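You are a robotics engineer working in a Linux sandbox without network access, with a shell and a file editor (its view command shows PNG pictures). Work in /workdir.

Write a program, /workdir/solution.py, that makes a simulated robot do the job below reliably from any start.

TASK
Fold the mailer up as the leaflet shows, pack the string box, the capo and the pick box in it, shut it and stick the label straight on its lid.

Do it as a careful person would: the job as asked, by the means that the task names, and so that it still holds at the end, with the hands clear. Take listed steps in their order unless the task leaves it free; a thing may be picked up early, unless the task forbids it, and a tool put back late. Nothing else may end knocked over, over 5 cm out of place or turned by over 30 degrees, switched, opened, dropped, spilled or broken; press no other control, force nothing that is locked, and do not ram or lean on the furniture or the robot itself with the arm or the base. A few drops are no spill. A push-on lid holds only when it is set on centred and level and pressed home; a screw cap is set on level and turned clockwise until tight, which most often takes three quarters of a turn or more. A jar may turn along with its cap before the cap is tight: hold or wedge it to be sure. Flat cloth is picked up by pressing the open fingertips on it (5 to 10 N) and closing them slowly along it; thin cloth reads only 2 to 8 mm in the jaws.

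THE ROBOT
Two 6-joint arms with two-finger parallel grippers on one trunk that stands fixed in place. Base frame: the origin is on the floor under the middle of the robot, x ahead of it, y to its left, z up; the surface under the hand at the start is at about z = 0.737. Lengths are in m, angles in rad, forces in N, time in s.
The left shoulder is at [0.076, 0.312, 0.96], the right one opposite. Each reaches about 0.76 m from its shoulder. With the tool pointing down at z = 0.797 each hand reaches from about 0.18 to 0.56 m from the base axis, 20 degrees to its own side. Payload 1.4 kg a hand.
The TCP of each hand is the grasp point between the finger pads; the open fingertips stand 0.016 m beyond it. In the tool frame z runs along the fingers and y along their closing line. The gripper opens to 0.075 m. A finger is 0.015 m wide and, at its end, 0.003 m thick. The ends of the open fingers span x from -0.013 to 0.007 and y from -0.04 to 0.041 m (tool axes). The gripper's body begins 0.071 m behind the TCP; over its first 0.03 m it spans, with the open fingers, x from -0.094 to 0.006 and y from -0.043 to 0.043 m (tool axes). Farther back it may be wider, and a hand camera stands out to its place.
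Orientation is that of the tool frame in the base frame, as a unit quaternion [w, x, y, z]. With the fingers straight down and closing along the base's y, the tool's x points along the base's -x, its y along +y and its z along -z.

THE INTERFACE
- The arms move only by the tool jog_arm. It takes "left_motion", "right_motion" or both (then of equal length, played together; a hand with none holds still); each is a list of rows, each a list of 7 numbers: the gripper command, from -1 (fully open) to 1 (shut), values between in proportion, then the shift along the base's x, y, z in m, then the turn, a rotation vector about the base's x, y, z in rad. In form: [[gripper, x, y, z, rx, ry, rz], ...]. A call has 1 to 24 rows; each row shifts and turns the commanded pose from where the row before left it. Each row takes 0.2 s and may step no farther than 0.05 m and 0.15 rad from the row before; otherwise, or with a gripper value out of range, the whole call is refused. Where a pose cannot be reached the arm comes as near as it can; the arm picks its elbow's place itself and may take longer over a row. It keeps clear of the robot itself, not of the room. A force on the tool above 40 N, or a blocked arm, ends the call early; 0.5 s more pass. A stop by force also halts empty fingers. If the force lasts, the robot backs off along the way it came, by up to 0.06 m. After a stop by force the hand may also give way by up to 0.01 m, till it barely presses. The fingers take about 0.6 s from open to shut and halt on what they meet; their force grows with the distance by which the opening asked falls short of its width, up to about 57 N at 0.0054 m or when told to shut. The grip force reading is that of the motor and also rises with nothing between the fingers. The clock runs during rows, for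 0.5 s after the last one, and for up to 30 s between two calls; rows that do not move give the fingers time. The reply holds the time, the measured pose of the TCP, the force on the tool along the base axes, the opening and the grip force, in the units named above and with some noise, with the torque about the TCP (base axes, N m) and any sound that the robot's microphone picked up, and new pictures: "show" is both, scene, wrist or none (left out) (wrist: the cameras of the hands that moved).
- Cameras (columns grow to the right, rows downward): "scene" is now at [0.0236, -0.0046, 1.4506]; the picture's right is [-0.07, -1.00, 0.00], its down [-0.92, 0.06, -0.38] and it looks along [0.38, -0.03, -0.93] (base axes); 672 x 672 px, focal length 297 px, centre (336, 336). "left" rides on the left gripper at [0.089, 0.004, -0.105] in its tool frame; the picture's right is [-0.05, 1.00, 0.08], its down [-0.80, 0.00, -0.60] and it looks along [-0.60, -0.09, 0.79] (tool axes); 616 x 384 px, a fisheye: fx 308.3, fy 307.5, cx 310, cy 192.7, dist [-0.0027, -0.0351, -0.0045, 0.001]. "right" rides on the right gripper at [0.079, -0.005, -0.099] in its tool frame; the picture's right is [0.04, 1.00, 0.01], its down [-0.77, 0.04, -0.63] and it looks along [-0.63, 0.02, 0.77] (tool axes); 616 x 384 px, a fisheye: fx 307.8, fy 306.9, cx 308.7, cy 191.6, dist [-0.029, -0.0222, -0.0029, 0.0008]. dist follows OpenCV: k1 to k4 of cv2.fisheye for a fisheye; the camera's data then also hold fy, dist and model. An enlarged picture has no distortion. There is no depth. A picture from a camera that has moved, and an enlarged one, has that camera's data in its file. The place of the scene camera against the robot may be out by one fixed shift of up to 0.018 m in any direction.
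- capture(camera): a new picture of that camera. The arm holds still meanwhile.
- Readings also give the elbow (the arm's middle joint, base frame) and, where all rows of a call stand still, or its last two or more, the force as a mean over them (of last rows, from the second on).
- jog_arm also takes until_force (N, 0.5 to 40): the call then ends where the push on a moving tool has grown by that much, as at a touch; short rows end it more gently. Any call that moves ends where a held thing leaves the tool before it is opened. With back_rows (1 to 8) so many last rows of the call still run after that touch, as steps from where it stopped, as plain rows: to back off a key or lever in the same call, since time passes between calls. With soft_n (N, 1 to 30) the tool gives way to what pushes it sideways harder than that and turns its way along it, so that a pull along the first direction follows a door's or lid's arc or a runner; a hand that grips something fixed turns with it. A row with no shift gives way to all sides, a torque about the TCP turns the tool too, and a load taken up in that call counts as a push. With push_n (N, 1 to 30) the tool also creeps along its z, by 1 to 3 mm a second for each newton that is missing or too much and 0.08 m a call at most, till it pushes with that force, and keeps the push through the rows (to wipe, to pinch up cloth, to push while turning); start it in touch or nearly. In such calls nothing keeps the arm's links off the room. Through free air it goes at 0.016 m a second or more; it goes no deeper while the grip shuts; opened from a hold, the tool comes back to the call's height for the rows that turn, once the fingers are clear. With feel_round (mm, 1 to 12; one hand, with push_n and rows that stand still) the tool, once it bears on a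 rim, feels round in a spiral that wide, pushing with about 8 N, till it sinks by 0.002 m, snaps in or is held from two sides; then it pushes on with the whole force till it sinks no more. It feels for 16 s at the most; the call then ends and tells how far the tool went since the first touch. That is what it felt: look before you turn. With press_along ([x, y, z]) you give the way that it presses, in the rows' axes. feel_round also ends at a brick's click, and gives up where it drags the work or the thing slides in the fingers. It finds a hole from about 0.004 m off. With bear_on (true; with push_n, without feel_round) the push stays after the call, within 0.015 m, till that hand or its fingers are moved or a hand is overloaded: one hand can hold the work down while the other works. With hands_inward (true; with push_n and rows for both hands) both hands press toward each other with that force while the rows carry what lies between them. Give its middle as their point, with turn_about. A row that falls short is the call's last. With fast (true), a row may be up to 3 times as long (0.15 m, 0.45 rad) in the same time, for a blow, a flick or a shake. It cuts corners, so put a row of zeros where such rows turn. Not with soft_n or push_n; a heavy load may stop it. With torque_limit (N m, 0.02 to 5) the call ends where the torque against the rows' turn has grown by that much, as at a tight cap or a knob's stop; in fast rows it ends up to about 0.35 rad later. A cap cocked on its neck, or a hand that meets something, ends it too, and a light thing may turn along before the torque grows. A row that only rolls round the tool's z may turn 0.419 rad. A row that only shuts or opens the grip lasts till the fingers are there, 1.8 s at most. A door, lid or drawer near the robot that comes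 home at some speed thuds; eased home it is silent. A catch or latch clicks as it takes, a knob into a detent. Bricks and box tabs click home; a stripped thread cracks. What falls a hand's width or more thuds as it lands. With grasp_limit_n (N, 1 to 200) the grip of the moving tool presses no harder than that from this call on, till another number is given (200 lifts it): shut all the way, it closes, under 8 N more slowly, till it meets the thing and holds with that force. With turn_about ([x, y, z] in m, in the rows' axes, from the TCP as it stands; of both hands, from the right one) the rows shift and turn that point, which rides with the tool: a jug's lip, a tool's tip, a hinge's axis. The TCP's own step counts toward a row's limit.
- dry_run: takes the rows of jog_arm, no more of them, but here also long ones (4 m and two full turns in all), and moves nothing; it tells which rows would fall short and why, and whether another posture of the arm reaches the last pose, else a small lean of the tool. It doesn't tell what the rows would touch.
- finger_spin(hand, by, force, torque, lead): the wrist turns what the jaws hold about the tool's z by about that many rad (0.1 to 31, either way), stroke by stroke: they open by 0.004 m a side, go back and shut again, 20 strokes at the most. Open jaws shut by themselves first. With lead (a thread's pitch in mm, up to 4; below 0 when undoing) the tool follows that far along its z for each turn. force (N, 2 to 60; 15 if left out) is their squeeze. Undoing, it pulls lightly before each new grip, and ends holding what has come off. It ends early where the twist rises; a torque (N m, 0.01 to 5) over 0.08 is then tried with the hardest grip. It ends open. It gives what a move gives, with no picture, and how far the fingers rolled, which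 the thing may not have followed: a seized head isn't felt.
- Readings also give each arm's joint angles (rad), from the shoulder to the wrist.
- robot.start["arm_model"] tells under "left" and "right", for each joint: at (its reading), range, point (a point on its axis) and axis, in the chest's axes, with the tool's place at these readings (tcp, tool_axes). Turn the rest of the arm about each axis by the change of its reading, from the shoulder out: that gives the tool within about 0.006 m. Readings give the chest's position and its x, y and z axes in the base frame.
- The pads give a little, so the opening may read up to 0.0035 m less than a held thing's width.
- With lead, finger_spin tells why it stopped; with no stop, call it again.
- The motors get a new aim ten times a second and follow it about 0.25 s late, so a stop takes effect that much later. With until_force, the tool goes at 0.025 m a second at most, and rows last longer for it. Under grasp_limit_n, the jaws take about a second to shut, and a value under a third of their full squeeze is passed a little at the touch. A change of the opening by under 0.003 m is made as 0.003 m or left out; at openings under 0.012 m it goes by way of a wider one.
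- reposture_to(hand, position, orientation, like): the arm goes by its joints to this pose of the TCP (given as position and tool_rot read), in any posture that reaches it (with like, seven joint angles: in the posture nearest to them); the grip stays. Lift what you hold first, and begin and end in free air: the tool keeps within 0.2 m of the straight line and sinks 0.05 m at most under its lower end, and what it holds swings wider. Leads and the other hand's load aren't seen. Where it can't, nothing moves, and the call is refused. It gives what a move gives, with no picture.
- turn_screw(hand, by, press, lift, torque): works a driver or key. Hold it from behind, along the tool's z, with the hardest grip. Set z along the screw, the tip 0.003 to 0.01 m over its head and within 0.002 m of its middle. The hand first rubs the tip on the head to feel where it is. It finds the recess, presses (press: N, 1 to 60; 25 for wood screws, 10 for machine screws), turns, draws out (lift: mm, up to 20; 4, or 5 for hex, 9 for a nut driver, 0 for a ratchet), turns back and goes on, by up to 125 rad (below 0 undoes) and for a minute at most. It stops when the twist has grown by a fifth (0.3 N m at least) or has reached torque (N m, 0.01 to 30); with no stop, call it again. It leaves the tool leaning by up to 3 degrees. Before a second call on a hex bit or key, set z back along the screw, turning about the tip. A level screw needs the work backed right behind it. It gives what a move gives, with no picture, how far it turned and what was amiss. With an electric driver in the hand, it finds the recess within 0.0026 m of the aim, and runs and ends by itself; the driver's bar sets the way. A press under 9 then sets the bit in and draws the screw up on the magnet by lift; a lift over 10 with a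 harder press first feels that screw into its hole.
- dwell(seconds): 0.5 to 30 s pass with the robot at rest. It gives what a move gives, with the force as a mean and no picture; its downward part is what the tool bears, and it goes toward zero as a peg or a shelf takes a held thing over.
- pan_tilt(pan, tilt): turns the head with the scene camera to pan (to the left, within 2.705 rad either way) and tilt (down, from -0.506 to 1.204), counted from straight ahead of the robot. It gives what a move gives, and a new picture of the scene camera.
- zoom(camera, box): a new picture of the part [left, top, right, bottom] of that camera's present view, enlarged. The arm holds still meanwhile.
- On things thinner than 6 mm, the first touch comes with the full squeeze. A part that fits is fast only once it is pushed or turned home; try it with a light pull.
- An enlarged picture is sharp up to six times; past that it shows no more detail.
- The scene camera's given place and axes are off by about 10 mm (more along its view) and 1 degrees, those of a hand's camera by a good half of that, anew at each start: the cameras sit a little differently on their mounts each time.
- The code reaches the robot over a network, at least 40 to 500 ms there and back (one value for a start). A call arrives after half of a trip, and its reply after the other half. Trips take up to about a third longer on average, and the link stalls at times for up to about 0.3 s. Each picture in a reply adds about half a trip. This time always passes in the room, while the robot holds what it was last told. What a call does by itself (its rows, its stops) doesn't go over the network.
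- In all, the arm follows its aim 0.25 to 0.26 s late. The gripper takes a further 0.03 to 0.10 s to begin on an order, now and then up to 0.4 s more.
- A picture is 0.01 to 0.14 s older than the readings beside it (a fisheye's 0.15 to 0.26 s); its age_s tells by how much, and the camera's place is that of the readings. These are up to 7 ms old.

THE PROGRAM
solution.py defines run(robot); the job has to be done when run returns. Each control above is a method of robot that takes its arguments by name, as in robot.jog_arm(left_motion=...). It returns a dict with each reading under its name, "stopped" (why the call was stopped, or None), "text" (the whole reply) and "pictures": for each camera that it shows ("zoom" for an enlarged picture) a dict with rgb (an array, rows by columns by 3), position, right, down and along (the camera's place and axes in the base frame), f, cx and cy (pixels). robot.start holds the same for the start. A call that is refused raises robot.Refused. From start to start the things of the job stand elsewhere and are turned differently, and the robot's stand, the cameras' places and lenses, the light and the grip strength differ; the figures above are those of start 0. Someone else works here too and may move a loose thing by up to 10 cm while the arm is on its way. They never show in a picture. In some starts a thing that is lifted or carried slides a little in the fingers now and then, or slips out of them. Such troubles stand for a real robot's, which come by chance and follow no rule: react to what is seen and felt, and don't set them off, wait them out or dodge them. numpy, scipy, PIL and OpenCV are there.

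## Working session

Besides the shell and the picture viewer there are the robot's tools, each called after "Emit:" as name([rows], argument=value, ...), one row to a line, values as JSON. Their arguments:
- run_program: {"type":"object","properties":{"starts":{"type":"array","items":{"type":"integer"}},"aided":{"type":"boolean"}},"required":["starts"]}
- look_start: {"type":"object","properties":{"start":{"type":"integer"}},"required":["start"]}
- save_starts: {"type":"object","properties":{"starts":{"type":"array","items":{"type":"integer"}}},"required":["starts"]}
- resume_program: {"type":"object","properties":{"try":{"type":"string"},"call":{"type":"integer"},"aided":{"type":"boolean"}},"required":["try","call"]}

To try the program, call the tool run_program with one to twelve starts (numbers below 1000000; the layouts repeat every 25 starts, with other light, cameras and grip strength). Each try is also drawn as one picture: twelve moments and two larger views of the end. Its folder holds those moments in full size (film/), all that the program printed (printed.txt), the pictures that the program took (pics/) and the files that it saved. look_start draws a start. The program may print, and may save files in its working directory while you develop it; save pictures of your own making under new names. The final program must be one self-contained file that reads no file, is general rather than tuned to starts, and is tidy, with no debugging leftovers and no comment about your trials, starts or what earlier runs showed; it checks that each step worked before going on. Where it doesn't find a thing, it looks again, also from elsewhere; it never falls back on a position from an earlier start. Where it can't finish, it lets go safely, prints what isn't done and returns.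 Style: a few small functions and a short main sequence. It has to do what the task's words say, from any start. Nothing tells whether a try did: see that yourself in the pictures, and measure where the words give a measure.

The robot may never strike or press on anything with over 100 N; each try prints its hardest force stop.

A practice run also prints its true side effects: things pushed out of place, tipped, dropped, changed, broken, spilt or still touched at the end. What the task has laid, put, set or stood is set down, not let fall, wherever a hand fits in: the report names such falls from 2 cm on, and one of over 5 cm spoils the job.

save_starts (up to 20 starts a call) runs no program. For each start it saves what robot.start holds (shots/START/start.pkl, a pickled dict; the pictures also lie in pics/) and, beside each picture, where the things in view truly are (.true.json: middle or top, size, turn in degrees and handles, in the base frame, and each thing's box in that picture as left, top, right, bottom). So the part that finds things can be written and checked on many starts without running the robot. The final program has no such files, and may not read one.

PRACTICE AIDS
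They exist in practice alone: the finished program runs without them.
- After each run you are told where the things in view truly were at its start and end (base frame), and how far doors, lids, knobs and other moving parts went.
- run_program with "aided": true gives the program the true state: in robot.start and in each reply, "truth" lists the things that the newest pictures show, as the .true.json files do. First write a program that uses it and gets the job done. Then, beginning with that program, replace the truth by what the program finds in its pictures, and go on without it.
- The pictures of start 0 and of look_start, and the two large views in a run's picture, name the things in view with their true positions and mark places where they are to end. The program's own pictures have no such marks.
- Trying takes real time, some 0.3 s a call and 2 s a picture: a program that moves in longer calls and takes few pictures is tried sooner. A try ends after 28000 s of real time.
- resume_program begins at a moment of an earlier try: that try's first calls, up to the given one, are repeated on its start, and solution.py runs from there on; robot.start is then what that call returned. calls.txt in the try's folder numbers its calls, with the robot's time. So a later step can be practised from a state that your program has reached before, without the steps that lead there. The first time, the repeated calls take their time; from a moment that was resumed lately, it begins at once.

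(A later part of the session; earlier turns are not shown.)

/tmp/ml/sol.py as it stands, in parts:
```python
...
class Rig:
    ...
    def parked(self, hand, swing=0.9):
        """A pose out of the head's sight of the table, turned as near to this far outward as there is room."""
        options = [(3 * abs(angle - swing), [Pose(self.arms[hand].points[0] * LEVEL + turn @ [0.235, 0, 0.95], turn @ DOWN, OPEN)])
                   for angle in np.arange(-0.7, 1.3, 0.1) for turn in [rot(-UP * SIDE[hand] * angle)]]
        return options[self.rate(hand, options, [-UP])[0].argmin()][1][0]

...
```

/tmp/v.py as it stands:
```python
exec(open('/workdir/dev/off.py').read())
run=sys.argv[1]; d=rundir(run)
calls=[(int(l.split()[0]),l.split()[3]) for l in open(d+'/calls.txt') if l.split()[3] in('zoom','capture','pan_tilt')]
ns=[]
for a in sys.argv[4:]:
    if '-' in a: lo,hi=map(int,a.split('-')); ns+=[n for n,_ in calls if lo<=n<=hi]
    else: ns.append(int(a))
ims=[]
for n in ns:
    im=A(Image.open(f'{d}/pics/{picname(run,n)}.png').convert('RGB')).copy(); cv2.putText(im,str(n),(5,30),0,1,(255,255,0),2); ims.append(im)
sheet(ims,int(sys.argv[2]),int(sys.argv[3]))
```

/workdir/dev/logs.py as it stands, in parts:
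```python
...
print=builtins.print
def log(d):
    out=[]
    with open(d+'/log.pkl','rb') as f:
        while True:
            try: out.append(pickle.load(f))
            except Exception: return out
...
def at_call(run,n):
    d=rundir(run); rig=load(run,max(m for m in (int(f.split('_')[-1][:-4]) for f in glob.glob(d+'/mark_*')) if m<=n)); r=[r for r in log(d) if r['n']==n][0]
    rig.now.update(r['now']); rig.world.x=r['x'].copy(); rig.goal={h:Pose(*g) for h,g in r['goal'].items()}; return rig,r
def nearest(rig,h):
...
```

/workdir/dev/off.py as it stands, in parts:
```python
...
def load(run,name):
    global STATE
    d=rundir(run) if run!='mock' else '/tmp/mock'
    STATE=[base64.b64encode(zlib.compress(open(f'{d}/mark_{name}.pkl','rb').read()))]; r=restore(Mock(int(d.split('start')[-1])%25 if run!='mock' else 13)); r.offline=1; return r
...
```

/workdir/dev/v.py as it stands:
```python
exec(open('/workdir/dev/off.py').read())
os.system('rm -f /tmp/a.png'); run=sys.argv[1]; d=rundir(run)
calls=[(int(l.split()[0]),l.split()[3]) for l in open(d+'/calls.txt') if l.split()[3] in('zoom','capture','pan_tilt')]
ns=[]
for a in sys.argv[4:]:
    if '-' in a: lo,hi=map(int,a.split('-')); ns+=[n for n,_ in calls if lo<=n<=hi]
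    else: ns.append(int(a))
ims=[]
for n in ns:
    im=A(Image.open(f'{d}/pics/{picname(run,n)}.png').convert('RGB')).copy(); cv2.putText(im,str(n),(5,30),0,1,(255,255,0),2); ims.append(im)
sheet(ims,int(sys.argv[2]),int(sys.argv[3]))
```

```bash
cd /workdir && cat src/g_hold.py
```

```text
# ---------------------------------------------------------------- holding and moving the mailer

END = {LEFT: "L", RIGHT: "R"}
PLACES = A(list(product(np.arange(0.33, 0.52, 0.02), np.arange(-0.26, 0.27, 0.02), rad(np.arange(-130, -49, 8)))))
# Places (x, y, yaw) where the arms best reach the work.
FOR_WALLS, FOR_SIDES, FOR_LID = A([0.455, -0.02, -1.34]), A([0.445, 0, -1.57]), A([0.382, 0, -1.57])


class Hinge(NamedTuple):
    """Places and tool axes about a point of a crease (mm, degrees; at 0 its panel lies along flat)."""
    point: np.ndarray
    axis: np.ndarray
    flat: np.ndarray

    def along(self, angle):
        return rot(self.axis * rad(angle)) @ self.flat

    def at(self, radius, angle, ahead=0.0):
        return self.point + (self.along(angle) * radius + self.along(angle + 90) * ahead) / 1000

    def next(self, radius, angle):
        """The crease at the far edge of this one's panel."""
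        return self._replace(point=self.at(radius, angle))

    def tool(self, angle, lean, camera):
        """The hand stands out at this angle, closes across the crease, leans along it and has its camera that way."""
        return frame(-self.along(angle) - self.axis * np.tan(rad(lean)), x=self.axis * camera)

    def pushing(self, length, angle, R, gap, overlap=0, force=0.0):
        """The pose in which one finger's pad, reaching that far over the panel's far edge, holds it at this angle."""
        z, y = R[:, 2], R[:, 1] * np.sign(np.cross(R[:, 1], R[:, 2]) @ self.axis)
        inward = z / np.linalg.norm(np.cross(z, self.axis)) if z @ self.along(angle + 90) < 0 else -self.along(angle)
        return Pose(self.at(length, angle, -CARD / 2) + inward * overlap / 1000 + y * gap / 2, R, gap, force * self.along(angle + 90))

    def turned(self, pose, angle):
        R = rot(self.axis * rad(angle))
        return pose.carried(R, self.point - R @ self.point)


def crease(rig, name, place):
    """A panel's crease as it lies now, at this u or v of the pattern."""
    parent, (u, v), (a, b), _ = PANELS[name]
    R, t = rig.world.panels()[parent]
    return Hinge(t + R @ A([place if a else u, v if a else place, CARD / 2]) / 1000, R @ [a, b, 0], R @ [-b, a, 0])


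def tilted(rig, toward, tilt, camera):
    """Tool axes for a hand that leans by tilt toward a way (u, v), with its camera toward a way (u, v)."""
    return frame(-rig.way(*toward) * np.sin(rad(tilt)) - UP * np.cos(rad(tilt)), x=rig.way(*camera))


def pressing(p, R, force):
    """Touch first and only then bear down, so that nothing slides."""
    return [Pose(p + 0.018 * UP, R), Pose(p - 0.003 * UP, R), Pose(p, R, 0.0, -force * UP)]


def pin_options(rig, spots, force, height=CARD):
    """Ways for a hand to hold the mailer down at one of these spots (dislike, u, v)."""
    return [(dislike + (tilt / 35) ** 2, Way(hold=pressing(p, R, force)))
            for dislike, u, v in spots for p in [rig.at(u, v, height)] for tilt, R in LEANS]


def side_parts(hand):
    return [name + END[hand] for name in ("outer", "top", "inner", "fear", "bear")]


def gripping(grip, borne):
    return Way(hold=[grip.back(0.06, gap=0.04), grip.back(0.03, gap=0.04), grip.moved(gap=0.028), grip, borne])


def wall_grip_options(rig, hand, force):
    """Ways to grip a finished side wall and press it down, with a twist that keeps the mailer's far end on the table too."""
    s, options = SIDE[hand], []
    for place, lean, camera in product((-24, -10), (12, 20, 26), (s, -s)):
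        outer = crease(rig, "outer" + END[hand], place)
        grip = Pose(outer.at(18, 90, 3.3), outer.tool(90, s * lean, camera))
        borne = Pose(grip.p, rot(rig.way(0, -s) * force * 0.005) @ grip.R, 0.0, -force * UP)
        options.append((abs(lean - 20) / 8 + (place + 24) / 20 + (camera != s), gripping(grip, borne)))
    return options


def front_grip_options(rig, hand):
    front = crease(rig, "front", 28 * SIDE[hand])
    return [(4 + (lean / 20) ** 2, gripping(grip, grip.moved(force=-0.5 * UP))) for lean, camera in product(range(-30, 31, 15), (1, -1))
            for grip in [Pose(front.at(28, 90), front.tool(90, lean, camera))]]


def clamp_options(rig, hand):
    """Ways to bear on a finished side wall from outside, against the other hand."""
    s, options = SIDE[hand], []
    for tilt, R in LEANS:
        touch, out = Pose(rig.at(s * 104, 5, 22), R), rig.way(s, 0)
        if R[:, 2] @ out < -0.35:
            options.append((1 + (tilt / 35) ** 2, Way(hold=[touch.moved(out * 0.04 + UP * 0.05), touch.moved(out * 0.015), touch,
                                                             touch.moved(force=-5 * out - UP)])))
    return options


def take_hold(rig, ways):
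    """Follow ways whose last two poses are the touch and the press."""
    rig.exits.update({h: way[-2::-1] for h, way in ways.items()})
    rig.move({h: way[:-2] for h, way in ways.items()}, step=0.02, grasp_limit_n=200)
    held_up = [h for h in ways if np.linalg.norm(rig.miss(h)) > 0.015]
    if held_up:
        raise rig.snag(held_up)
    rig.settle(*ways, within=0.002)
    rig.move({h: way[-2:-1] for h, way in ways.items()}, step=0.008, wait=2)
    if any(way[0].gap and not 0.001 < rig.gap(h) < 0.016 for h, way in ways.items()):
        raise Trouble("the wall is not in the fingers")
    rig.move({h: way[-1:] for h, way in ways.items()}, step=0.01)


def draw_back(rig, hand):
    """Ease off and take a hand out of whatever it is in."""
    rig.trim[hand] = np.zeros(3)
    pose = Pose(*rig.pose(hand), min(rig.gap(hand) + 0.015, OPEN))
    options = [(dislike, [pose.back(far).moved(UP * high)])
               for dislike, far, high in ((30, 0, 0.005), (0, 0.06, 0.01), (2, 0.03, 0.04), (4, 0, 0.06), (15, 0.025, 0.005))]
    with suppress(Trouble):
        rig.move({hand: [pose] + options[rig.rate(hand, options, rig.world.card())[0].argmin()][1]}, step=0.012)


def let_go(rig):
    for _ in range(3):
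        exits, rig.exits = rig.exits, {}
        with suppress(Trouble):
            if exits:
                rig.move({h: way[:1] for h, way in exits.items()}, step=0.015)
                rig.trim.update({h: np.zeros(3) for h in exits})
                rig.move(exits, step=0.015)
            return rig.park()
        for hand in HANDS:
            draw_back(rig, hand)
    raise Trouble("the arms do not get clear")


def crowding(rig, places):
    """For each of these places, the cost of the mailer coming near other things or the robot, or its floor near the table's edge."""
    now = rig.world.place()
    middles = places * LEVEL + rig.at(0, 0) * UP
    edges = (rig.world.edges()[0][::3] - rig.at(0, 0)) @ rot(UP * (now - places)) + middles[:, None]
    room = np.minimum(rig.room(edges), edges[..., 0] - 0.12).min(1)
    return short(room, 0.025, 0.006) + short(room, 0.006, 0.0007) + short(-rig.table.distance(middles), 0.09, 0.02)


def next_stop(rig, goal):
    """A place on the least crowded way to a goal that takes only a small turn and shift."""
    now, cell = rig.world.place(), A([0.015, 0.015, 0.06])
    start = ((now - goal + np.pi) % (2 * np.pi) - np.pi) / cell
    corner = np.minimum(start, 0).round() - 6
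    cells = np.stack(np.indices(np.abs(start).round().astype(int) + 13), -1) + corner
    toll = A([crowding(rig, now + (layer.reshape(-1, 3) - start) * cell) for layer in cells]).reshape(cells.shape[:3]) / 10
    rest, lengths = np.where(cells.any(-1), 1e9, 0), np.linalg.norm(np.indices((3, 3, 3)) - 1, axis=0)
    for _ in range(80):
        rest = np.minimum(rest, grey_erosion(rest, structure=-lengths) + toll)
    hop = np.linalg.norm(cells - start, axis=-1)
    near = (hop < 9.3) & (rest <= max(rest.flat[hop.argmin()] - 3, 0))
    line = map_coordinates(toll, (np.linspace(start, cells[near], 10) - corner).T, order=1).mean(1)
    return now + (cells[near][(hop[near] * (0.5 + 0.7 * line) + rest[near]).argmin()] - start) * cell


def slide_options(rig, hand, motions):
    """Ways for a hand to press on a level panel on its own side and take that along. The fingers creep on card, so they go farther."""
    panels, middles, options = rig.world.panels(), A([turn @ rig.at(0, 0) + shift for turn, shift in motions]), []
    spots = [(0, "lid", 55, 152), (0, "lid", 55, 200)] if rig.world.angle("lid") > 80 else [
        (0, "floor", 55, 0), (0, "outer", 125, 0), (4, "inner", 186, 0), (0, "front", 70, -88), (0, "back", 70, 88), (0, "lid", 40, 150)]
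    for (dislike, name, u, v), end in product(spots, HANDS):
        R, t = panels.get(name + END[end]) or panels[name]
        spot = t + R @ flat([(SIDE[end] * u, v)])[0] + UP * CARD / 2000
        track = A([turn @ spot + shift for turn, shift in motions])
        track += 0.5 * (track - track[2]) - 0.25 * (middles - middles[2])
        aside, drag = -SIDE[hand] * (motions[2][0] @ (spot - rig.at(0, 0)))[1], 4 * unit(track[-1] - spot + 1e-9) - 10 * UP
        for tilt, R in LEANS[::2] if abs(R[2, 2]) > 0.99 and aside > 0 else []:
            options.append((dislike + 5 - aside / 0.04 + (tilt / 25) ** 2, Way(
                hold=pressing(track[0], R, 10), draw=[Pose(p, R, 0.0, drag) for p in track[1:]], leave=pressing(track[-1], R, 0)[1::-1])))
    card, (R, t) = rig.world.card(), motions[-1]
    costs = [rig.rate(hand, [(dislike, way[part]) for dislike, way in options], points)[0]
             for part, points in ((slice(3), card), (slice(-3, None), card @ R.T + t))]
    return [(cost, way) for cost, (_, way) in zip(np.max(costs, 0), options)]


def carry_options(rig, hand, grips, motions):
    """Ways for a hand to take the mailer along with one of these grips."""
    card = rig.world.card(side_parts(hand) + ["front"])
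    costs = [rig.rate(hand, [(dislike, way.carried(R, t)) for dislike, way in grips], card @ R.T + t)[0] for R, t in motions]
    return [(cost, Way(hold=way, draw=[way[-1].carried(*m) for m in motions[1:]], leave=way.carried(*motions[-1])[-2::-1]))
            for cost, (_, way) in zip(np.max(costs, 0), grips)]


def moving_plans(rig, motions):
    """The hands' options for taking the mailer over the table: between them, by a locked wall while it is open, or else under them."""
    locked = [h for h in HANDS if rig.world.angle("outer" + END[h]) > 80]
    if len(locked) == 2:
        yield {h: carry_options(rig, h, clamp_options(rig, h), motions) for h in HANDS}
    if locked and rig.world.angle("lid") < 80:
        for h in locked:
            yield {h: carry_options(rig, h, wall_grip_options(rig, h, 0.5) + front_grip_options(rig, h) * (len(locked) == 2), motions)}
    else:
        yield {h: slide_options(rig, h, motions) for h in HANDS}


def move_mailer(rig, goal):
    world = rig.world
    plans = moving_plans(rig, [motion(world.place(), place) for place in np.linspace(world.place(), goal, 5)])
    ways = rig.best(min(({h: (options, [-UP]) for h, options in plan.items()} for plan in plans), key=lambda plan: rig.weigh(plan)[0]))
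    rig.travel({h: way[0] for h, way in ways.items()})
    check_mailer(rig)
    take_hold(rig, {h: way.hold for h, way in ways.items()})
    rig.exits = {}
    rig.move({h: way.draw for h, way in ways.items()}, step=0.008, turn=0.08)
    with suppress(Trouble):
        rig.settle(*ways, within=0.004, most=0.025)
    world.x[world.PLACE], rig.exits = goal, {h: way.leave for h, way in ways.items()}
    let_go(rig)
    look(rig)


def better_place(rig, plan, wish, least):
    """The place for the mailer, if there is one, where the hands' plans cost least and less than this."""
    world, here, goal = rig.world, rig.world.x.copy(), None
    dislikes = place_dislikes(rig, wish)
    order = dislikes.copy()
    for _ in range(30):
        k = order.argmin()
        if order[k] >= least:
            break
        world.x[world.PLACE] = PLACES[k]
        cost = dislikes[k] + rig.weigh(plan(), least=least - dislikes[k])[0]
        least, goal = (cost, PLACES[k]) if cost < least else (least, goal)
        order += 6 * np.exp(-(((PLACES - PLACES[k]) / [0.03, 0.045, 0.2]) ** 2).sum(1))
        order[k] = np.inf
    world.x = here
    return goal


def make_room(rig, plan, wish):
    """The hands' ways for a step, after moving the mailer if they reach it much better elsewhere."""
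    least, ways = rig.weigh(plan())
    for bother in (12, 25, 60):
        goal = better_place(rig, plan, wish, least - bother) if least > bother else None
        if goal is None:
            break
        shift_mailer(rig, goal)
        least, ways = rig.weigh(plan())
    if not ways:
        raise Trouble("there is no room for the arms to do it")
    return ways


def place_dislikes(rig, wish):
    """How much worse than the best each place is: crowded, far from the wished one or with the feeder in the right hand's way."""
    beside = PLACES * LEVEL + rig.at(0, 0) * UP + rot(UP * PLACES) @ [0.17, 0.12, 0.04]
    dislikes = np.concatenate([crowding(rig, some) for some in np.array_split(PLACES, 10)])
    dislikes += ((np.abs(PLACES - wish) / [0.03, 0.018, 0.14]) ** [2, 1, 2]).sum(1)
    dislikes += short(rig.obstacles["feeder"].distance(beside), 0.11, 0.025)
    return dislikes - dislikes.min()


def shift_mailer(rig, goal):
    for _ in range(12):
        stop = next_stop(rig, goal)
        move_mailer(rig, stop)
        if np.allclose(np.sin(stop - goal), 0):
            return
    raise Trouble("the mailer does not turn")


def is_near(seen, thing):
    return seen and np.linalg.norm(seen.middle - thing.middle) < 0.012 and abs(seen.axes[:, 0] @ thing.axes[:, 1]) < 0.15


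def make_sure(rig, seen, place):
    """Go on only if a thing is still seen in its place, or was found there again after the arms had hidden it."""
    if not seen and not any(np.linalg.norm(place - doubt) < 0.006 for doubt in rig.doubts):
        rig.doubts.append(place)
        raise Doubt("it is not seen where it was")


def check_mailer(rig):
    """Look past the arms whether the mailer is still in its place."""
    world, before = rig.world, rig.world.x
    world.nudge(rig.close_view(rig.at(0, 50, 30), 0.27), world.SLIDES, (16, 8, 4, 2))
    moved, world.x = np.abs(world.x - before)[world.PLACE], before
    make_sure(rig, (moved < [0.007, 0.007, 0.05]).all(), rig.at(0, 0))


def set_to(rig, wish, hand, plans):
    """Bring a hand to the beginning of its work and let the other one hold the mailer. plans gives (options, card to avoid) for each."""
    world, other = rig.world, OTHER[hand]
    ways = make_room(rig, lambda: {h: (list(options), card) for h, (options, card) in zip((hand, other), plans())}, wish)
    planned = world.place()
    rig.travel({h: way[0] for h, way in ways.items()})
    check_mailer(rig)
    take_hold(rig, {other: ways[other].carried(*motion(planned, world.place()))})
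    world.loosen(0.003, 1)
    world.see(rig.view(hand))
    return ways[hand].carried(*motion(planned, world.place()))


def persist(rig, what, step, is_done, tries=4):
    """Take a step until it is seen to be done. Both are told how often it has been taken before."""
    rig.snags, rig.doubts, failures = {h: [] for h in HANDS}, [], 0
    while failures < tries and len(rig.doubts) < 12:
        try:
            step(failures)
        except Trouble as trouble:
            print(f"{what}: {trouble}")
            failures -= isinstance(trouble, Doubt)
            for hand in set(HANDS) - set(rig.exits):
                draw_back(rig, hand)
        let_go(rig)
        if is_done(max(failures, 0)):
            return
        failures += 1
    raise Trouble(f"{what} does not work")
```

```bash
cd /workdir && cat > /tmp/s2.py <<'EOF'
exec(open('/workdir/dev/logs.py').read())
rig,r=at_call('126_start116',822)
print(nearest(rig,RIGHT))
for n,b in rig.obstacles.items(): print(n,b.middle.round(3),b.half.round(3),np.degrees(np.arctan2(b.axes[1,0],b.axes[0,0])).round())
print(rig.goal[RIGHT].p, rig.parked(RIGHT).p, rig.parked(LEFT).p)
rig0=load('126_start116',min(int(f.split('_')[-1][:-4]) for f in glob.glob('runs/126_start116/mark_*') if int(f.split('_')[-1][:-4])>0))
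for n in ('label','feeder'): b=rig0.obstacles[n]; print(n,b.middle.round(3),b.half.round(3),np.degrees(np.arctan2(b.axes[1,0],b.axes[0,0])).round())
for r in log('runs/126_start116'):
    if r['n'] in (0,1,2,820,821):
        t=r['now'].get('truth') or []; t=t['things'] if isinstance(t,dict) else t
        print(r['n'],r['control'],[(x['name'],x['centre'],x.get('yaw')) for x in t if 'label' in x['name']])
EOF
python3 /tmp/s2.py; ./tr 126_start116 0 500 | cut -c1-200 | head -70
```

```text
[431 -76 203] t0@-22 c@-121 room -66/28
robot [0.  0.  0.9] [0.2 0.5 0. ] 0.0
room [-0.4 -0.1  0.8] [1.  0.5 0.2] -89.0
label [ 0.7 -0.1  0.8] [0. 0. 0.] -89.0
feeder [ 0.7 -0.1  0.8] [0.1 0.1 0. ] -89.0
tray [0.5 0.4 0.8] [0.1 0.1 0. ] 5.0
leaflet [1.3 0.1 0.8] [0.5 0.4 0.3] 3.0
[ 0.3 -0.4  0.9] [ 0.2 -0.1  0.9] [0.2 0.1 0.9]
label [ 0.6 -0.3  0.8] [0. 0. 0.] 9.0
feeder [ 0.6 -0.3  0.8] [0.1 0.1 0. ] 9.0
1 jog_arm [('label', [0.554, -0.277, 0.825], -81.0), ('label feeder', [0.591, -0.271, 0.787], -81.0)]
2 pan_tilt [('label', [0.554, -0.277, 0.825], -81.0), ('label feeder', [0.591, -0.271, 0.787], -81.0)]
820 zoom [('label', [0.554, -0.277, 0.825], -81.0)]
821 zoom [('label', [0.554, -0.277, 0.825], -81.0)]
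75 bearings (0.458 -0.009 -65) 
75 table [290. -15. 749.8] leaflet [775. 90. 749.8]
76 - back wall 0
94 prised bearL=54
98 peak back=53 bearL=56
102 done F6/13 back=19 bearL=9
106 - back wall 1
119 peak back=102 lid=8 wingL=4
120 done F2/21 back=52 lid=1 wingL=2
125 - front wall 0
125 here inf -> goal (0.49 0.02 -74) dislike 2
125 MOVE to (0.475 0.020 -71) 
136 done F12/9 
140 MOVE to (0.490 0.020 -74) 
154 done F13/12 
173 prised back=50 fearL=46
177 peak fearL=56 front=53
181 done F8/15 fearL=9 front=21
185 - front wall 1
226 done F15/20 err [-5 2 1] fearL=-3 fearR=-12 front=87
230 - back wall 0
265 done F7/26 err [29 9 -9] back=136 bearL=-2
269 - back wall 1
314 done F21/27 err [ 5 2 -1] back=147 bearL=-25 bearR=-13
319 - squaring the mailer up 0
319 MOVE to (0.450 0.060 -90) 
328 done F14/14 err [-9 19 -7] bearL=-3 front=77
332 done F2/3 
333 - squaring the mailer up 1
333 MOVE to (0.450 0.060 -90) 
344 done F16/12 
348 done F2/1 
349 - front wall 0
349 here 98 -> goal (0.43 -0.00 -66) dislike 1
349 MOVE to (0.430 0.000 -66) 
360 done F12/18 err [-3 -1 -1] 
396 done F17/22 back=80 fearL=-18 fearR=-23 front=90
400 - left front ear in 0
410 peak err [-16 1 7] fearL=65 front=92
411 done F11/20 err [-16 1 7] fearL=36 front=90
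415 - left front ear in 1
426 peak fearL=168 front=84
427 done F2/18 fearL=100
431 - left back ear in 0
442 peak err [ 2 -4 0] bearL=167
443 done F1/19 err [ 2 -4 0] bearL=93
447 - right front ear in 0
458 peak fearR=170
459 done F19/4 fearR=97 front=82
464 - right back ear in 0
464 here 70 -> goal (0.43 0.06 -98) dislike 2
464 MOVE to (0.430 0.060 -98) 
475 done F17/11 err [0 1 2] fearL=98
479 plan 17 79s r[161 111 51] t40@20 c@-63 | l[-40 -4 21] t30@-141 c@-141
492 peak back=78 bearR=167 fearR=107
493 done F21/3 bearR=93 fearR=96 front=79
498 - left side wall 0
```

```bash
cd /workdir && sed -n 12,201p src/f_find.py; python3 dev/v.py 126_start116 2 800 820 821
```

```text
def rectangle(length, width, n=8):
    """Points along a rectangle's sides and their outward normals."""
    s = (np.arange(n) + 0.5) / n - 0.5
    rows = A([(length * (a / 2 + b * t), width * (b / 2 + a * t), 0, a, b, 0) for a, b in ((1, 0), (0, 1), (-1, 0), (0, -1)) for t in s])
    return rows[:, :3], rows[:, 3:]


def search_outline(view, image, outline, near, within, yaws, step=0.005):
    """Score, place and yaw where a level outline, within (x, y) of a point, best matches steps down in an image."""
    grid = np.stack(np.meshgrid(np.arange(-0.1, 1.2, step), np.arange(-0.9, 1.1, step), near[2:], indexing="ij"), -1)[:, :, 0]
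    uv = view.project(grid)
    slope = np.stack(np.gradient(cv2.GaussianBlur(sample(image, uv), (0, 0), 1.2)), -1) * view.sees(uv)[..., None]
    slope = (slope / (np.linalg.norm(slope, axis=-1, keepdims=True) + 0.03)).astype(np.float32)
    allowed = (np.abs(grid - near)[..., :2] < within).all(-1)
    n, found = int(np.linalg.norm(outline[0], axis=1).max() / step) + 1, []
    for yaw in yaws:
        points, normals = (a @ rot(UP * yaw).T[:, :2] for a in outline)
        kernel = np.zeros((2 * n + 1, 2 * n + 1, 2), np.float32)
        np.add.at(kernel, tuple((np.round(points / step).astype(int) + n).T), -normals / len(points))
        score = sum(cv2.filter2D(slope[..., k], -1, kernel[..., k]) for k in (0, 1)) * allowed
        found.append((score.max(), grid.reshape(-1, 3)[score.argmax()], yaw))
    return max(found, key=lambda f: f[0])


def find_rectangles(view, image, size, centre, far):
    """The level rectangles of about this size, around centre and at its height, that are bright in an image; the plainest first."""
    step = max(far / 400, size[1] / 100)
    grid = centre + np.stack(np.meshgrid(*[np.arange(-far, far, step)] * 2, 0), -1)[:, :, 0]
    uv, found = view.project(grid), []
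    plan = np.where(view.sees(uv), sample(image, uv), image.min())
    for level in np.arange(np.percentile(image, 20), plan.max(), 0.03):
        for outline in cv2.findContours((plan > level).astype(np.uint8), cv2.RETR_LIST, cv2.CHAIN_APPROX_SIMPLE)[0]:
            if not 0.7 < -cv2.contourArea(outline, True) * step ** 2 / np.prod(size) < 1.5:
                continue
            corner = outline.min((0, 1)) - 1
            solid = cv2.fillPoly(np.zeros(np.ptp(outline, (0, 1))[::-1] + 3, np.uint8), [outline - corner], 1)
            solid = np.argwhere(cv2.morphologyEx(solid, cv2.MORPH_OPEN, disc(size[1] / 4 / step)).T) + corner
            (x, y), (a, b), yaw = cv2.minAreaRect(solid if len(solid) else corner[None])
            sides = A([max(a, b), min(a, b), 0]) * step
            if np.abs(sides[:2] / size - 1).max() < 0.17 and len(solid) > 0.9 * (a + 0.5) * (b + 0.5):
                found.append(Block(grid[0, 0] + [x * step, y * step, 0], rot(UP * rad((yaw + 90 * (a >= b)) % 180 - 90)), sides / 2))
    groups = {tuple(k for k, b in enumerate(found) if np.linalg.norm(b.middle - a.middle) < size[1] / 2) for a in found}
    return [found[group[len(group) // 2]] for group in sorted(groups, key=len, reverse=True) if len(group) > 2]


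def find_label(view, centre, far):
    return next(iter(find_rectangles(view, whiteness(view.rgb), (0.09, 0.06), centre + UP * LABEL_HEIGHT, far)), None)


def tint(name, view):
    return (np.log(view.rgb + 8.0) @ A(ITEMS[name][1]).T).min(2)


def find_item(name, view, centre, far):
    """Find a box by the white field on its top and the colour of its rim."""
    (*size, height), colour, found = ITEMS[name][0], tint(name, view), [(0, None)]
    fields = find_rectangles(view, whiteness(view.rgb), size * NAME_FIELD, centre + UP * (height + 0.004), far)
    for (middle, axes, half), side in product(fields, (1, -1)):
        half = A([*half[:2] / NAME_FIELD, height / 2])
        middle = middle + axes @ (half * [0, 0.3 * side, -1])
        rim, out = (a @ axes.T for a in rectangle(*2 * half[:2] - 0.004))
        rim += middle - np.outer(np.sign(((view.p - middle - rim) * out).sum(1)), UP * half[2])
        tints = sample(colour, view.project(rim))
        if np.percentile(tints, 75) > 0.2:
            found.append((tints.mean(), Block(middle, axes, half)))
    return max(found, key=lambda f: f[0])[1]


def locate(rig, name, near):
    """Find a thing with the head's camera: first near a place, then all over the table, with the arms here and there."""
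    find, table = find_label if name == "label" else partial(find_item, name), rig.at(0, 0) * UP
    spots = sorted(([0.52, y, 0] for y in (0.65, 0.35, 0.05, -0.25, -0.55)), key=lambda spot: abs(spot[1] - near[1]))
    for swing, count in ((0.9, 2), (-0.4, 5), (0.9, 5), (0.3, 5)):
        rig.park(swing)
        for centre in A([near * LEVEL] + spots[:count]) + table:
            found = find(rig.close_view(centre, 0.25), centre, 0.27)
            if found:
                return found
    raise Trouble(f"the {name} is not to be seen")


def find_border(view, image, length, near, within, yaws):
    """The space beyond the line across the table, near a point, at which an image steps up."""
    line = np.outer(np.linspace(-0.5, 0.5, 41), [0, length, 0])
    _, middle, yaw = search_outline(view, image, (line, 0 * line + [-1, 0, 0]), near, within, yaws)
    return Block(middle + rot(UP * yaw) @ [0.5, 0, 0], rot(UP * yaw), A([0.5, length, 0.3]))


def note_label(rig, label):
    rig.obstacles["label"] = label
    rig.obstacles["feeder"] = Block(label.middle + label.axes @ [0.038, 0, -0.037], label.axes, A([0.06, 0.061, 0.037]))
    free = max(0.24, (label.middle - TRUNK_TOP[0]) @ label.axes[:, 1])
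    rig.obstacles["room"] = Block(label.middle - label.axes @ [0, free + 0.5, 0], label.axes, A([1, 0.5, 0.23]))


def survey(rig):
    """Find what stands on the table, and its front edge."""
    things, middle = rig.obstacles, rig.at(0, 0)
    note_label(rig, locate(rig, "label", middle + [0.09, -0.31, 0]))
    near = middle + [0.05, 0.33, 0]
    for name in ITEMS:
        things[name] = locate(rig, name, near)
        near = things[name].middle * LEVEL + middle * UP
    view, row = rig.close_view(near, 0.25), things["pick box"].middle - things["string box"].middle
    trays = [tray for tray in find_rectangles(view, brownness(view.rgb), (0.28, 0.17), near + UP * 0.005, 0.25) if tray.distance(near) < 0.02]
    tray = trays[0] if trays else Block(near, frame(UP, x=row), A([0.15, 0.095, 0]))
    things["tray"] = tray._replace(half=tray.half + UP * 0.005)
    view, ahead = rig.close_view(middle + [0.1, 0, 0], 0.5), things["label"].axes[:, 0]
    yaws = np.arcsin(ahead[1]) + rad(np.arange(-6, 7, 1.5))
    rig.table = find_border(view, -brownness(view.rgb), 0.8, middle - [0.17, 0, 0], (0.11, 0.01), yaws)
    things["leaflet"] = find_border(view, whiteness(view.rgb), 0.36, rig.table.middle, (0.04, 0.08), yaws)


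def note_colours(rig):
    """Note how the card looks to the head's camera, and how the room does without the blank."""
    head = rig.head = rig.view("scene")
    blank = cv2.resize(rig.world.sketch(head)[..., 0], head.rgb.shape[1::-1])
    head.card = np.median(tinge(head.rgb)[blank == 255], axis=0)
    head.room = tinge(cv2.inpaint(head.rgb, cv2.dilate(blank, disc(5)), 5, cv2.INPAINT_TELEA))


def find_blank(rig):
    """Lay the cut pattern on the blank in the head's pictures."""
    world, cut = rig.world, ~EDGE_CREASE & ~EDGE_SLIT & (EDGE_PANEL > 0)
    outline = EDGE_POINT[cut], np.cross(EDGE_WAY[cut], UP)
    rig.park(0.3)
    for swing in (0.9, 0.9, 0.3):
        view = rig.turn_head(0, 1.15)
        _, middle, yaw = search_outline(view, brownness(view.rgb), outline, A([0.47, 0, TABLE]), (0.28, 0.45), rad(np.arange(-270, 90, 3)))
        world.reset(world.BOX, [*middle, 0, 0, yaw], [0.03, 0.03, 0.012, 0, 0, 0.06])
        rig.obstacles.setdefault("room", Block(A([0, min(middle[1], 0) - 0.97, TABLE]), np.eye(3), A([1, 0.5, 0.3])))
        rig.park(swing)
        if world.see(rig.close_view(rig.at(0, 60), 0.29), WIDE):
            return
    raise Trouble("the flat mailer is not to be seen")


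def calibrate(rig, hand):
    """Show the blank to a hand's camera from many sides, to learn where that hand truly is."""
    world, arm, poses = rig.world, rig.arms[hand], []
    for (u, v), (tilt, R) in product(((-50, 0), (50, 0), (0, 60), (0, 130)), LEANS):
        sight = R @ [-0.089, 0, 0.121]
        if tilt < 50 and sight[2] < -0.09:
            poses.append(Pose(rig.at(u, v) + sight * 0.09 / sight[2], R, OPEN))
    cost, balls = rig.rate(hand, [(0, [pose]) for pose in poses], world.card())
    poses = [pose for pose, c, room in zip(poses, cost, rig.room(balls) - RADII) if c < 0.5 and room.min() > 0.05]
    joints = A([arm.inverse(pose.p, pose.R) for pose in poses]) * [1.5, 1, 1, 1, 1.5, 0.7]
    visited, views = [np.linalg.norm(joints - joints.mean(0), axis=1).argmin()], []
    while len(views) < 8 and len(visited) < 14:
        with suppress(Trouble):
            rig.travel({hand: poses[visited[-1]], OTHER[hand]: rig.parked(OTHER[hand])})
            view = rig.view(hand)
            if world.see(view, WIDE, world.search_turn(view)):
                views.append(view)
        apart = np.linalg.norm(joints[:, None] - joints[visited], axis=2)
        visited.append((apart.min(1) - 0.25 * apart[:, -1]).argmax())
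    return len(views) > 5 and world.see_fingertips(views)


def get_bearings(rig):
    """Find everything and learn the errors of the arms and cameras, over again if the blank does not stay where it was."""
    for _ in range(3):
        rig.world = World(rig.arms)
        find_blank(rig)
        survey(rig)
        if all(calibrate(rig, hand) for hand in HANDS):
            rig.park()
            if rig.world.see(rig.close_view(rig.at(0, 60), 0.29)):
                rig.world.reset(slice(None), rig.world.x, 0)
                rig.world.fix(lid=0, tuck=0, wingL=0, wingR=0)
                note_colours(rig)
                return survey(rig)
    raise Trouble("the cameras do not agree on where the blank lies")


def look(rig, *searches):
    """Find the mailer again with the head's camera. Each search holds, for some creases, the angles to choose from."""
    world, start = rig.world, rig.world.x.copy()
    for least, far, swing in ((0.53, 120, 1.2), (0.5, 280, 1.2), (0.45, 280, 0.6), (0.33, 0, 0)):
        if world.find(rig.close_view(rig.at(0, 50, 30), 0.275), *searches, least=least):
            return
        world.x = start.copy()
        if far > 200:
            world.release("lid")
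        if far:
            rig.park(swing)
            view = rig.close_view(rig.at(0, 50, 30), 0.25 + far / 1000)
            walls = [{name: range(0, 101, 3)} for name in ("front", "back", "lid") if name not in world.locked and far > 200]
            world.find(view, *walls, *searches, slides=list(world.likely_slides(view, far)))
    raise Trouble("the mailer is not to be made out")
```

View /tmp/a.png

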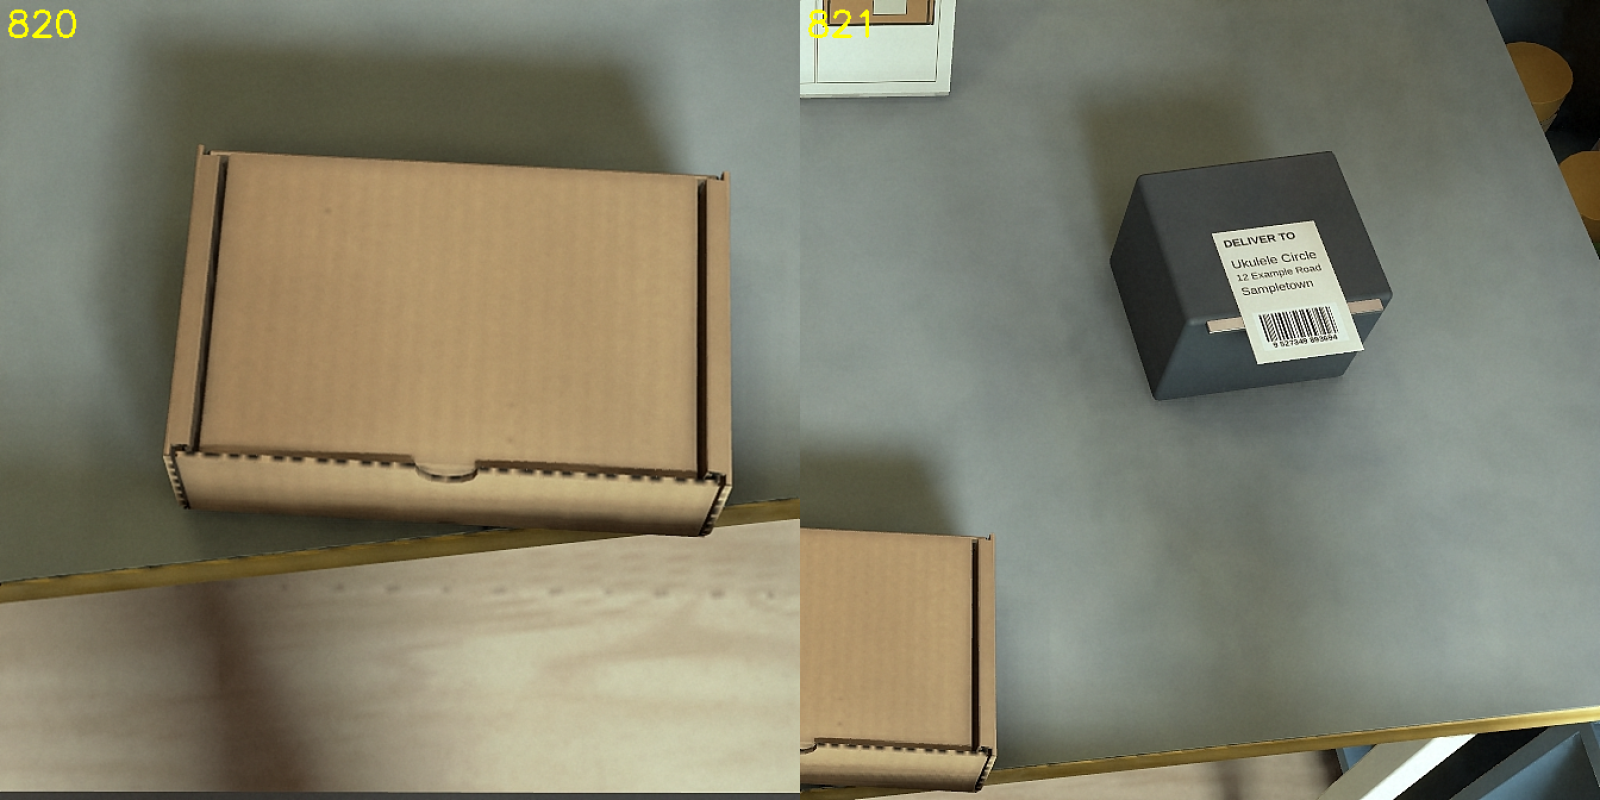

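```bash
cd /workdir && cat /tmp/r5.py; grep -n "def whiteness" -A4 src/*.py; grep -n "def brownness" -A4 src/*.py; grep -n "def sees" -A8 src/*.py; ls dev | tr '\n' ' '; grep -ln "find_item\|find_label" dev/*.py /tmp/*.py
```

```text
exec(open('/tmp/r4.py').read().split('for d in')[0])
res=[]
for d in sorted(sum((glob.glob(f'/workdir/runs/{a}_*') for a in sys.argv[1:]),[])):
    if not os.path.exists(d+'/log.pkl'): continue
    run=d[14:]; T={}; out=''; rig=None
    for r in log(d):
        a=ang(r); T.update(a); by=[b.split(':')[0] for b in r['by']]
        if r['control']=='zoom' and (by[-2] in('is_on','is_flush','_is_flush','stick_label')):
            if rig is None: rig=load(run,max(int(f.split('_')[-1][:-4]) for f in glob.glob(d+'/mark_*') if int(f.split('_')[-1][:-4])<r['n']))
            rig.now.update(r['now']); rig.world.x=r['x'].copy()
            v=rig.world.aim(picture(rig,run,picname(run,r['n']))); m=measure(rig,v)[1].reshape(2,-1)
            res.append((run,r['n'],by[-2],rig.at(0,0)[:2].round(2),T['lid'],np.percentile(m,10,1).round(2),np.percentile(m,50,1).round(2)))
print('flush, worst'); [print(x) for x in sorted([x for x in res if x[4]>88.5],key=lambda x:x[5].min())[:10]]
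print('open, best'); [print(x) for x in sorted([x for x in res if x[4]<88.5],key=lambda x:-x[5].max())[:10]]
src/c_arm.py:155:def whiteness(rgb):
src/c_arm.py-156-    return np.log(cv2.GaussianBlur(rgb.astype(np.float32), (0, 0), 0.5).min(2) + 8)
src/c_arm.py-157-
src/c_arm.py-158-
src/c_arm.py-159-def flutes(rgb):
src/c_arm.py:151:def brownness(rgb):
src/c_arm.py-152-    return tinge(rgb) @ BROWN
src/c_arm.py-153-
src/c_arm.py-154-
src/c_arm.py-155-def whiteness(rgb):
src/c_arm.py:136:    def sees(self, uv, border=4):
src/c_arm.py-137-        inside = ((uv > border) & (uv < A(self.rgb.shape[1::-1]) - 1 - border)).all(-1)
src/c_arm.py-138-        return inside if self.lens is None else inside & (np.linalg.norm((uv - self.centre) / self.f, axis=-1) < 0.93)
src/c_arm.py-139-
src/c_arm.py-140-
src/c_arm.py-141-def sample(image, uv):
src/c_arm.py-142-    return map_coordinates(image, [uv[..., 1], uv[..., 0]], order=1, mode="nearest")
src/c_arm.py-143-
src/c_arm.py-144-
all.py base.py bel.py cheat.py dbg.py ev.py ev2.py fr.py jq.py lg.py lib.py lids.py logs.py mock.py off.py one.py ov.py pk.py prises.py probe.py reach.py rect.py seg.py seg2.py sides.py sl.py sum.py tips.py top.py v.py var.py variants.py variants_old.py varshow.py vis.py walls.py x40.py x41.py x42.py x43.py x50.py x51.py dev/dbg.py
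/tmp/e1.py
/tmp/fb.py
/tmp/t10.py
```

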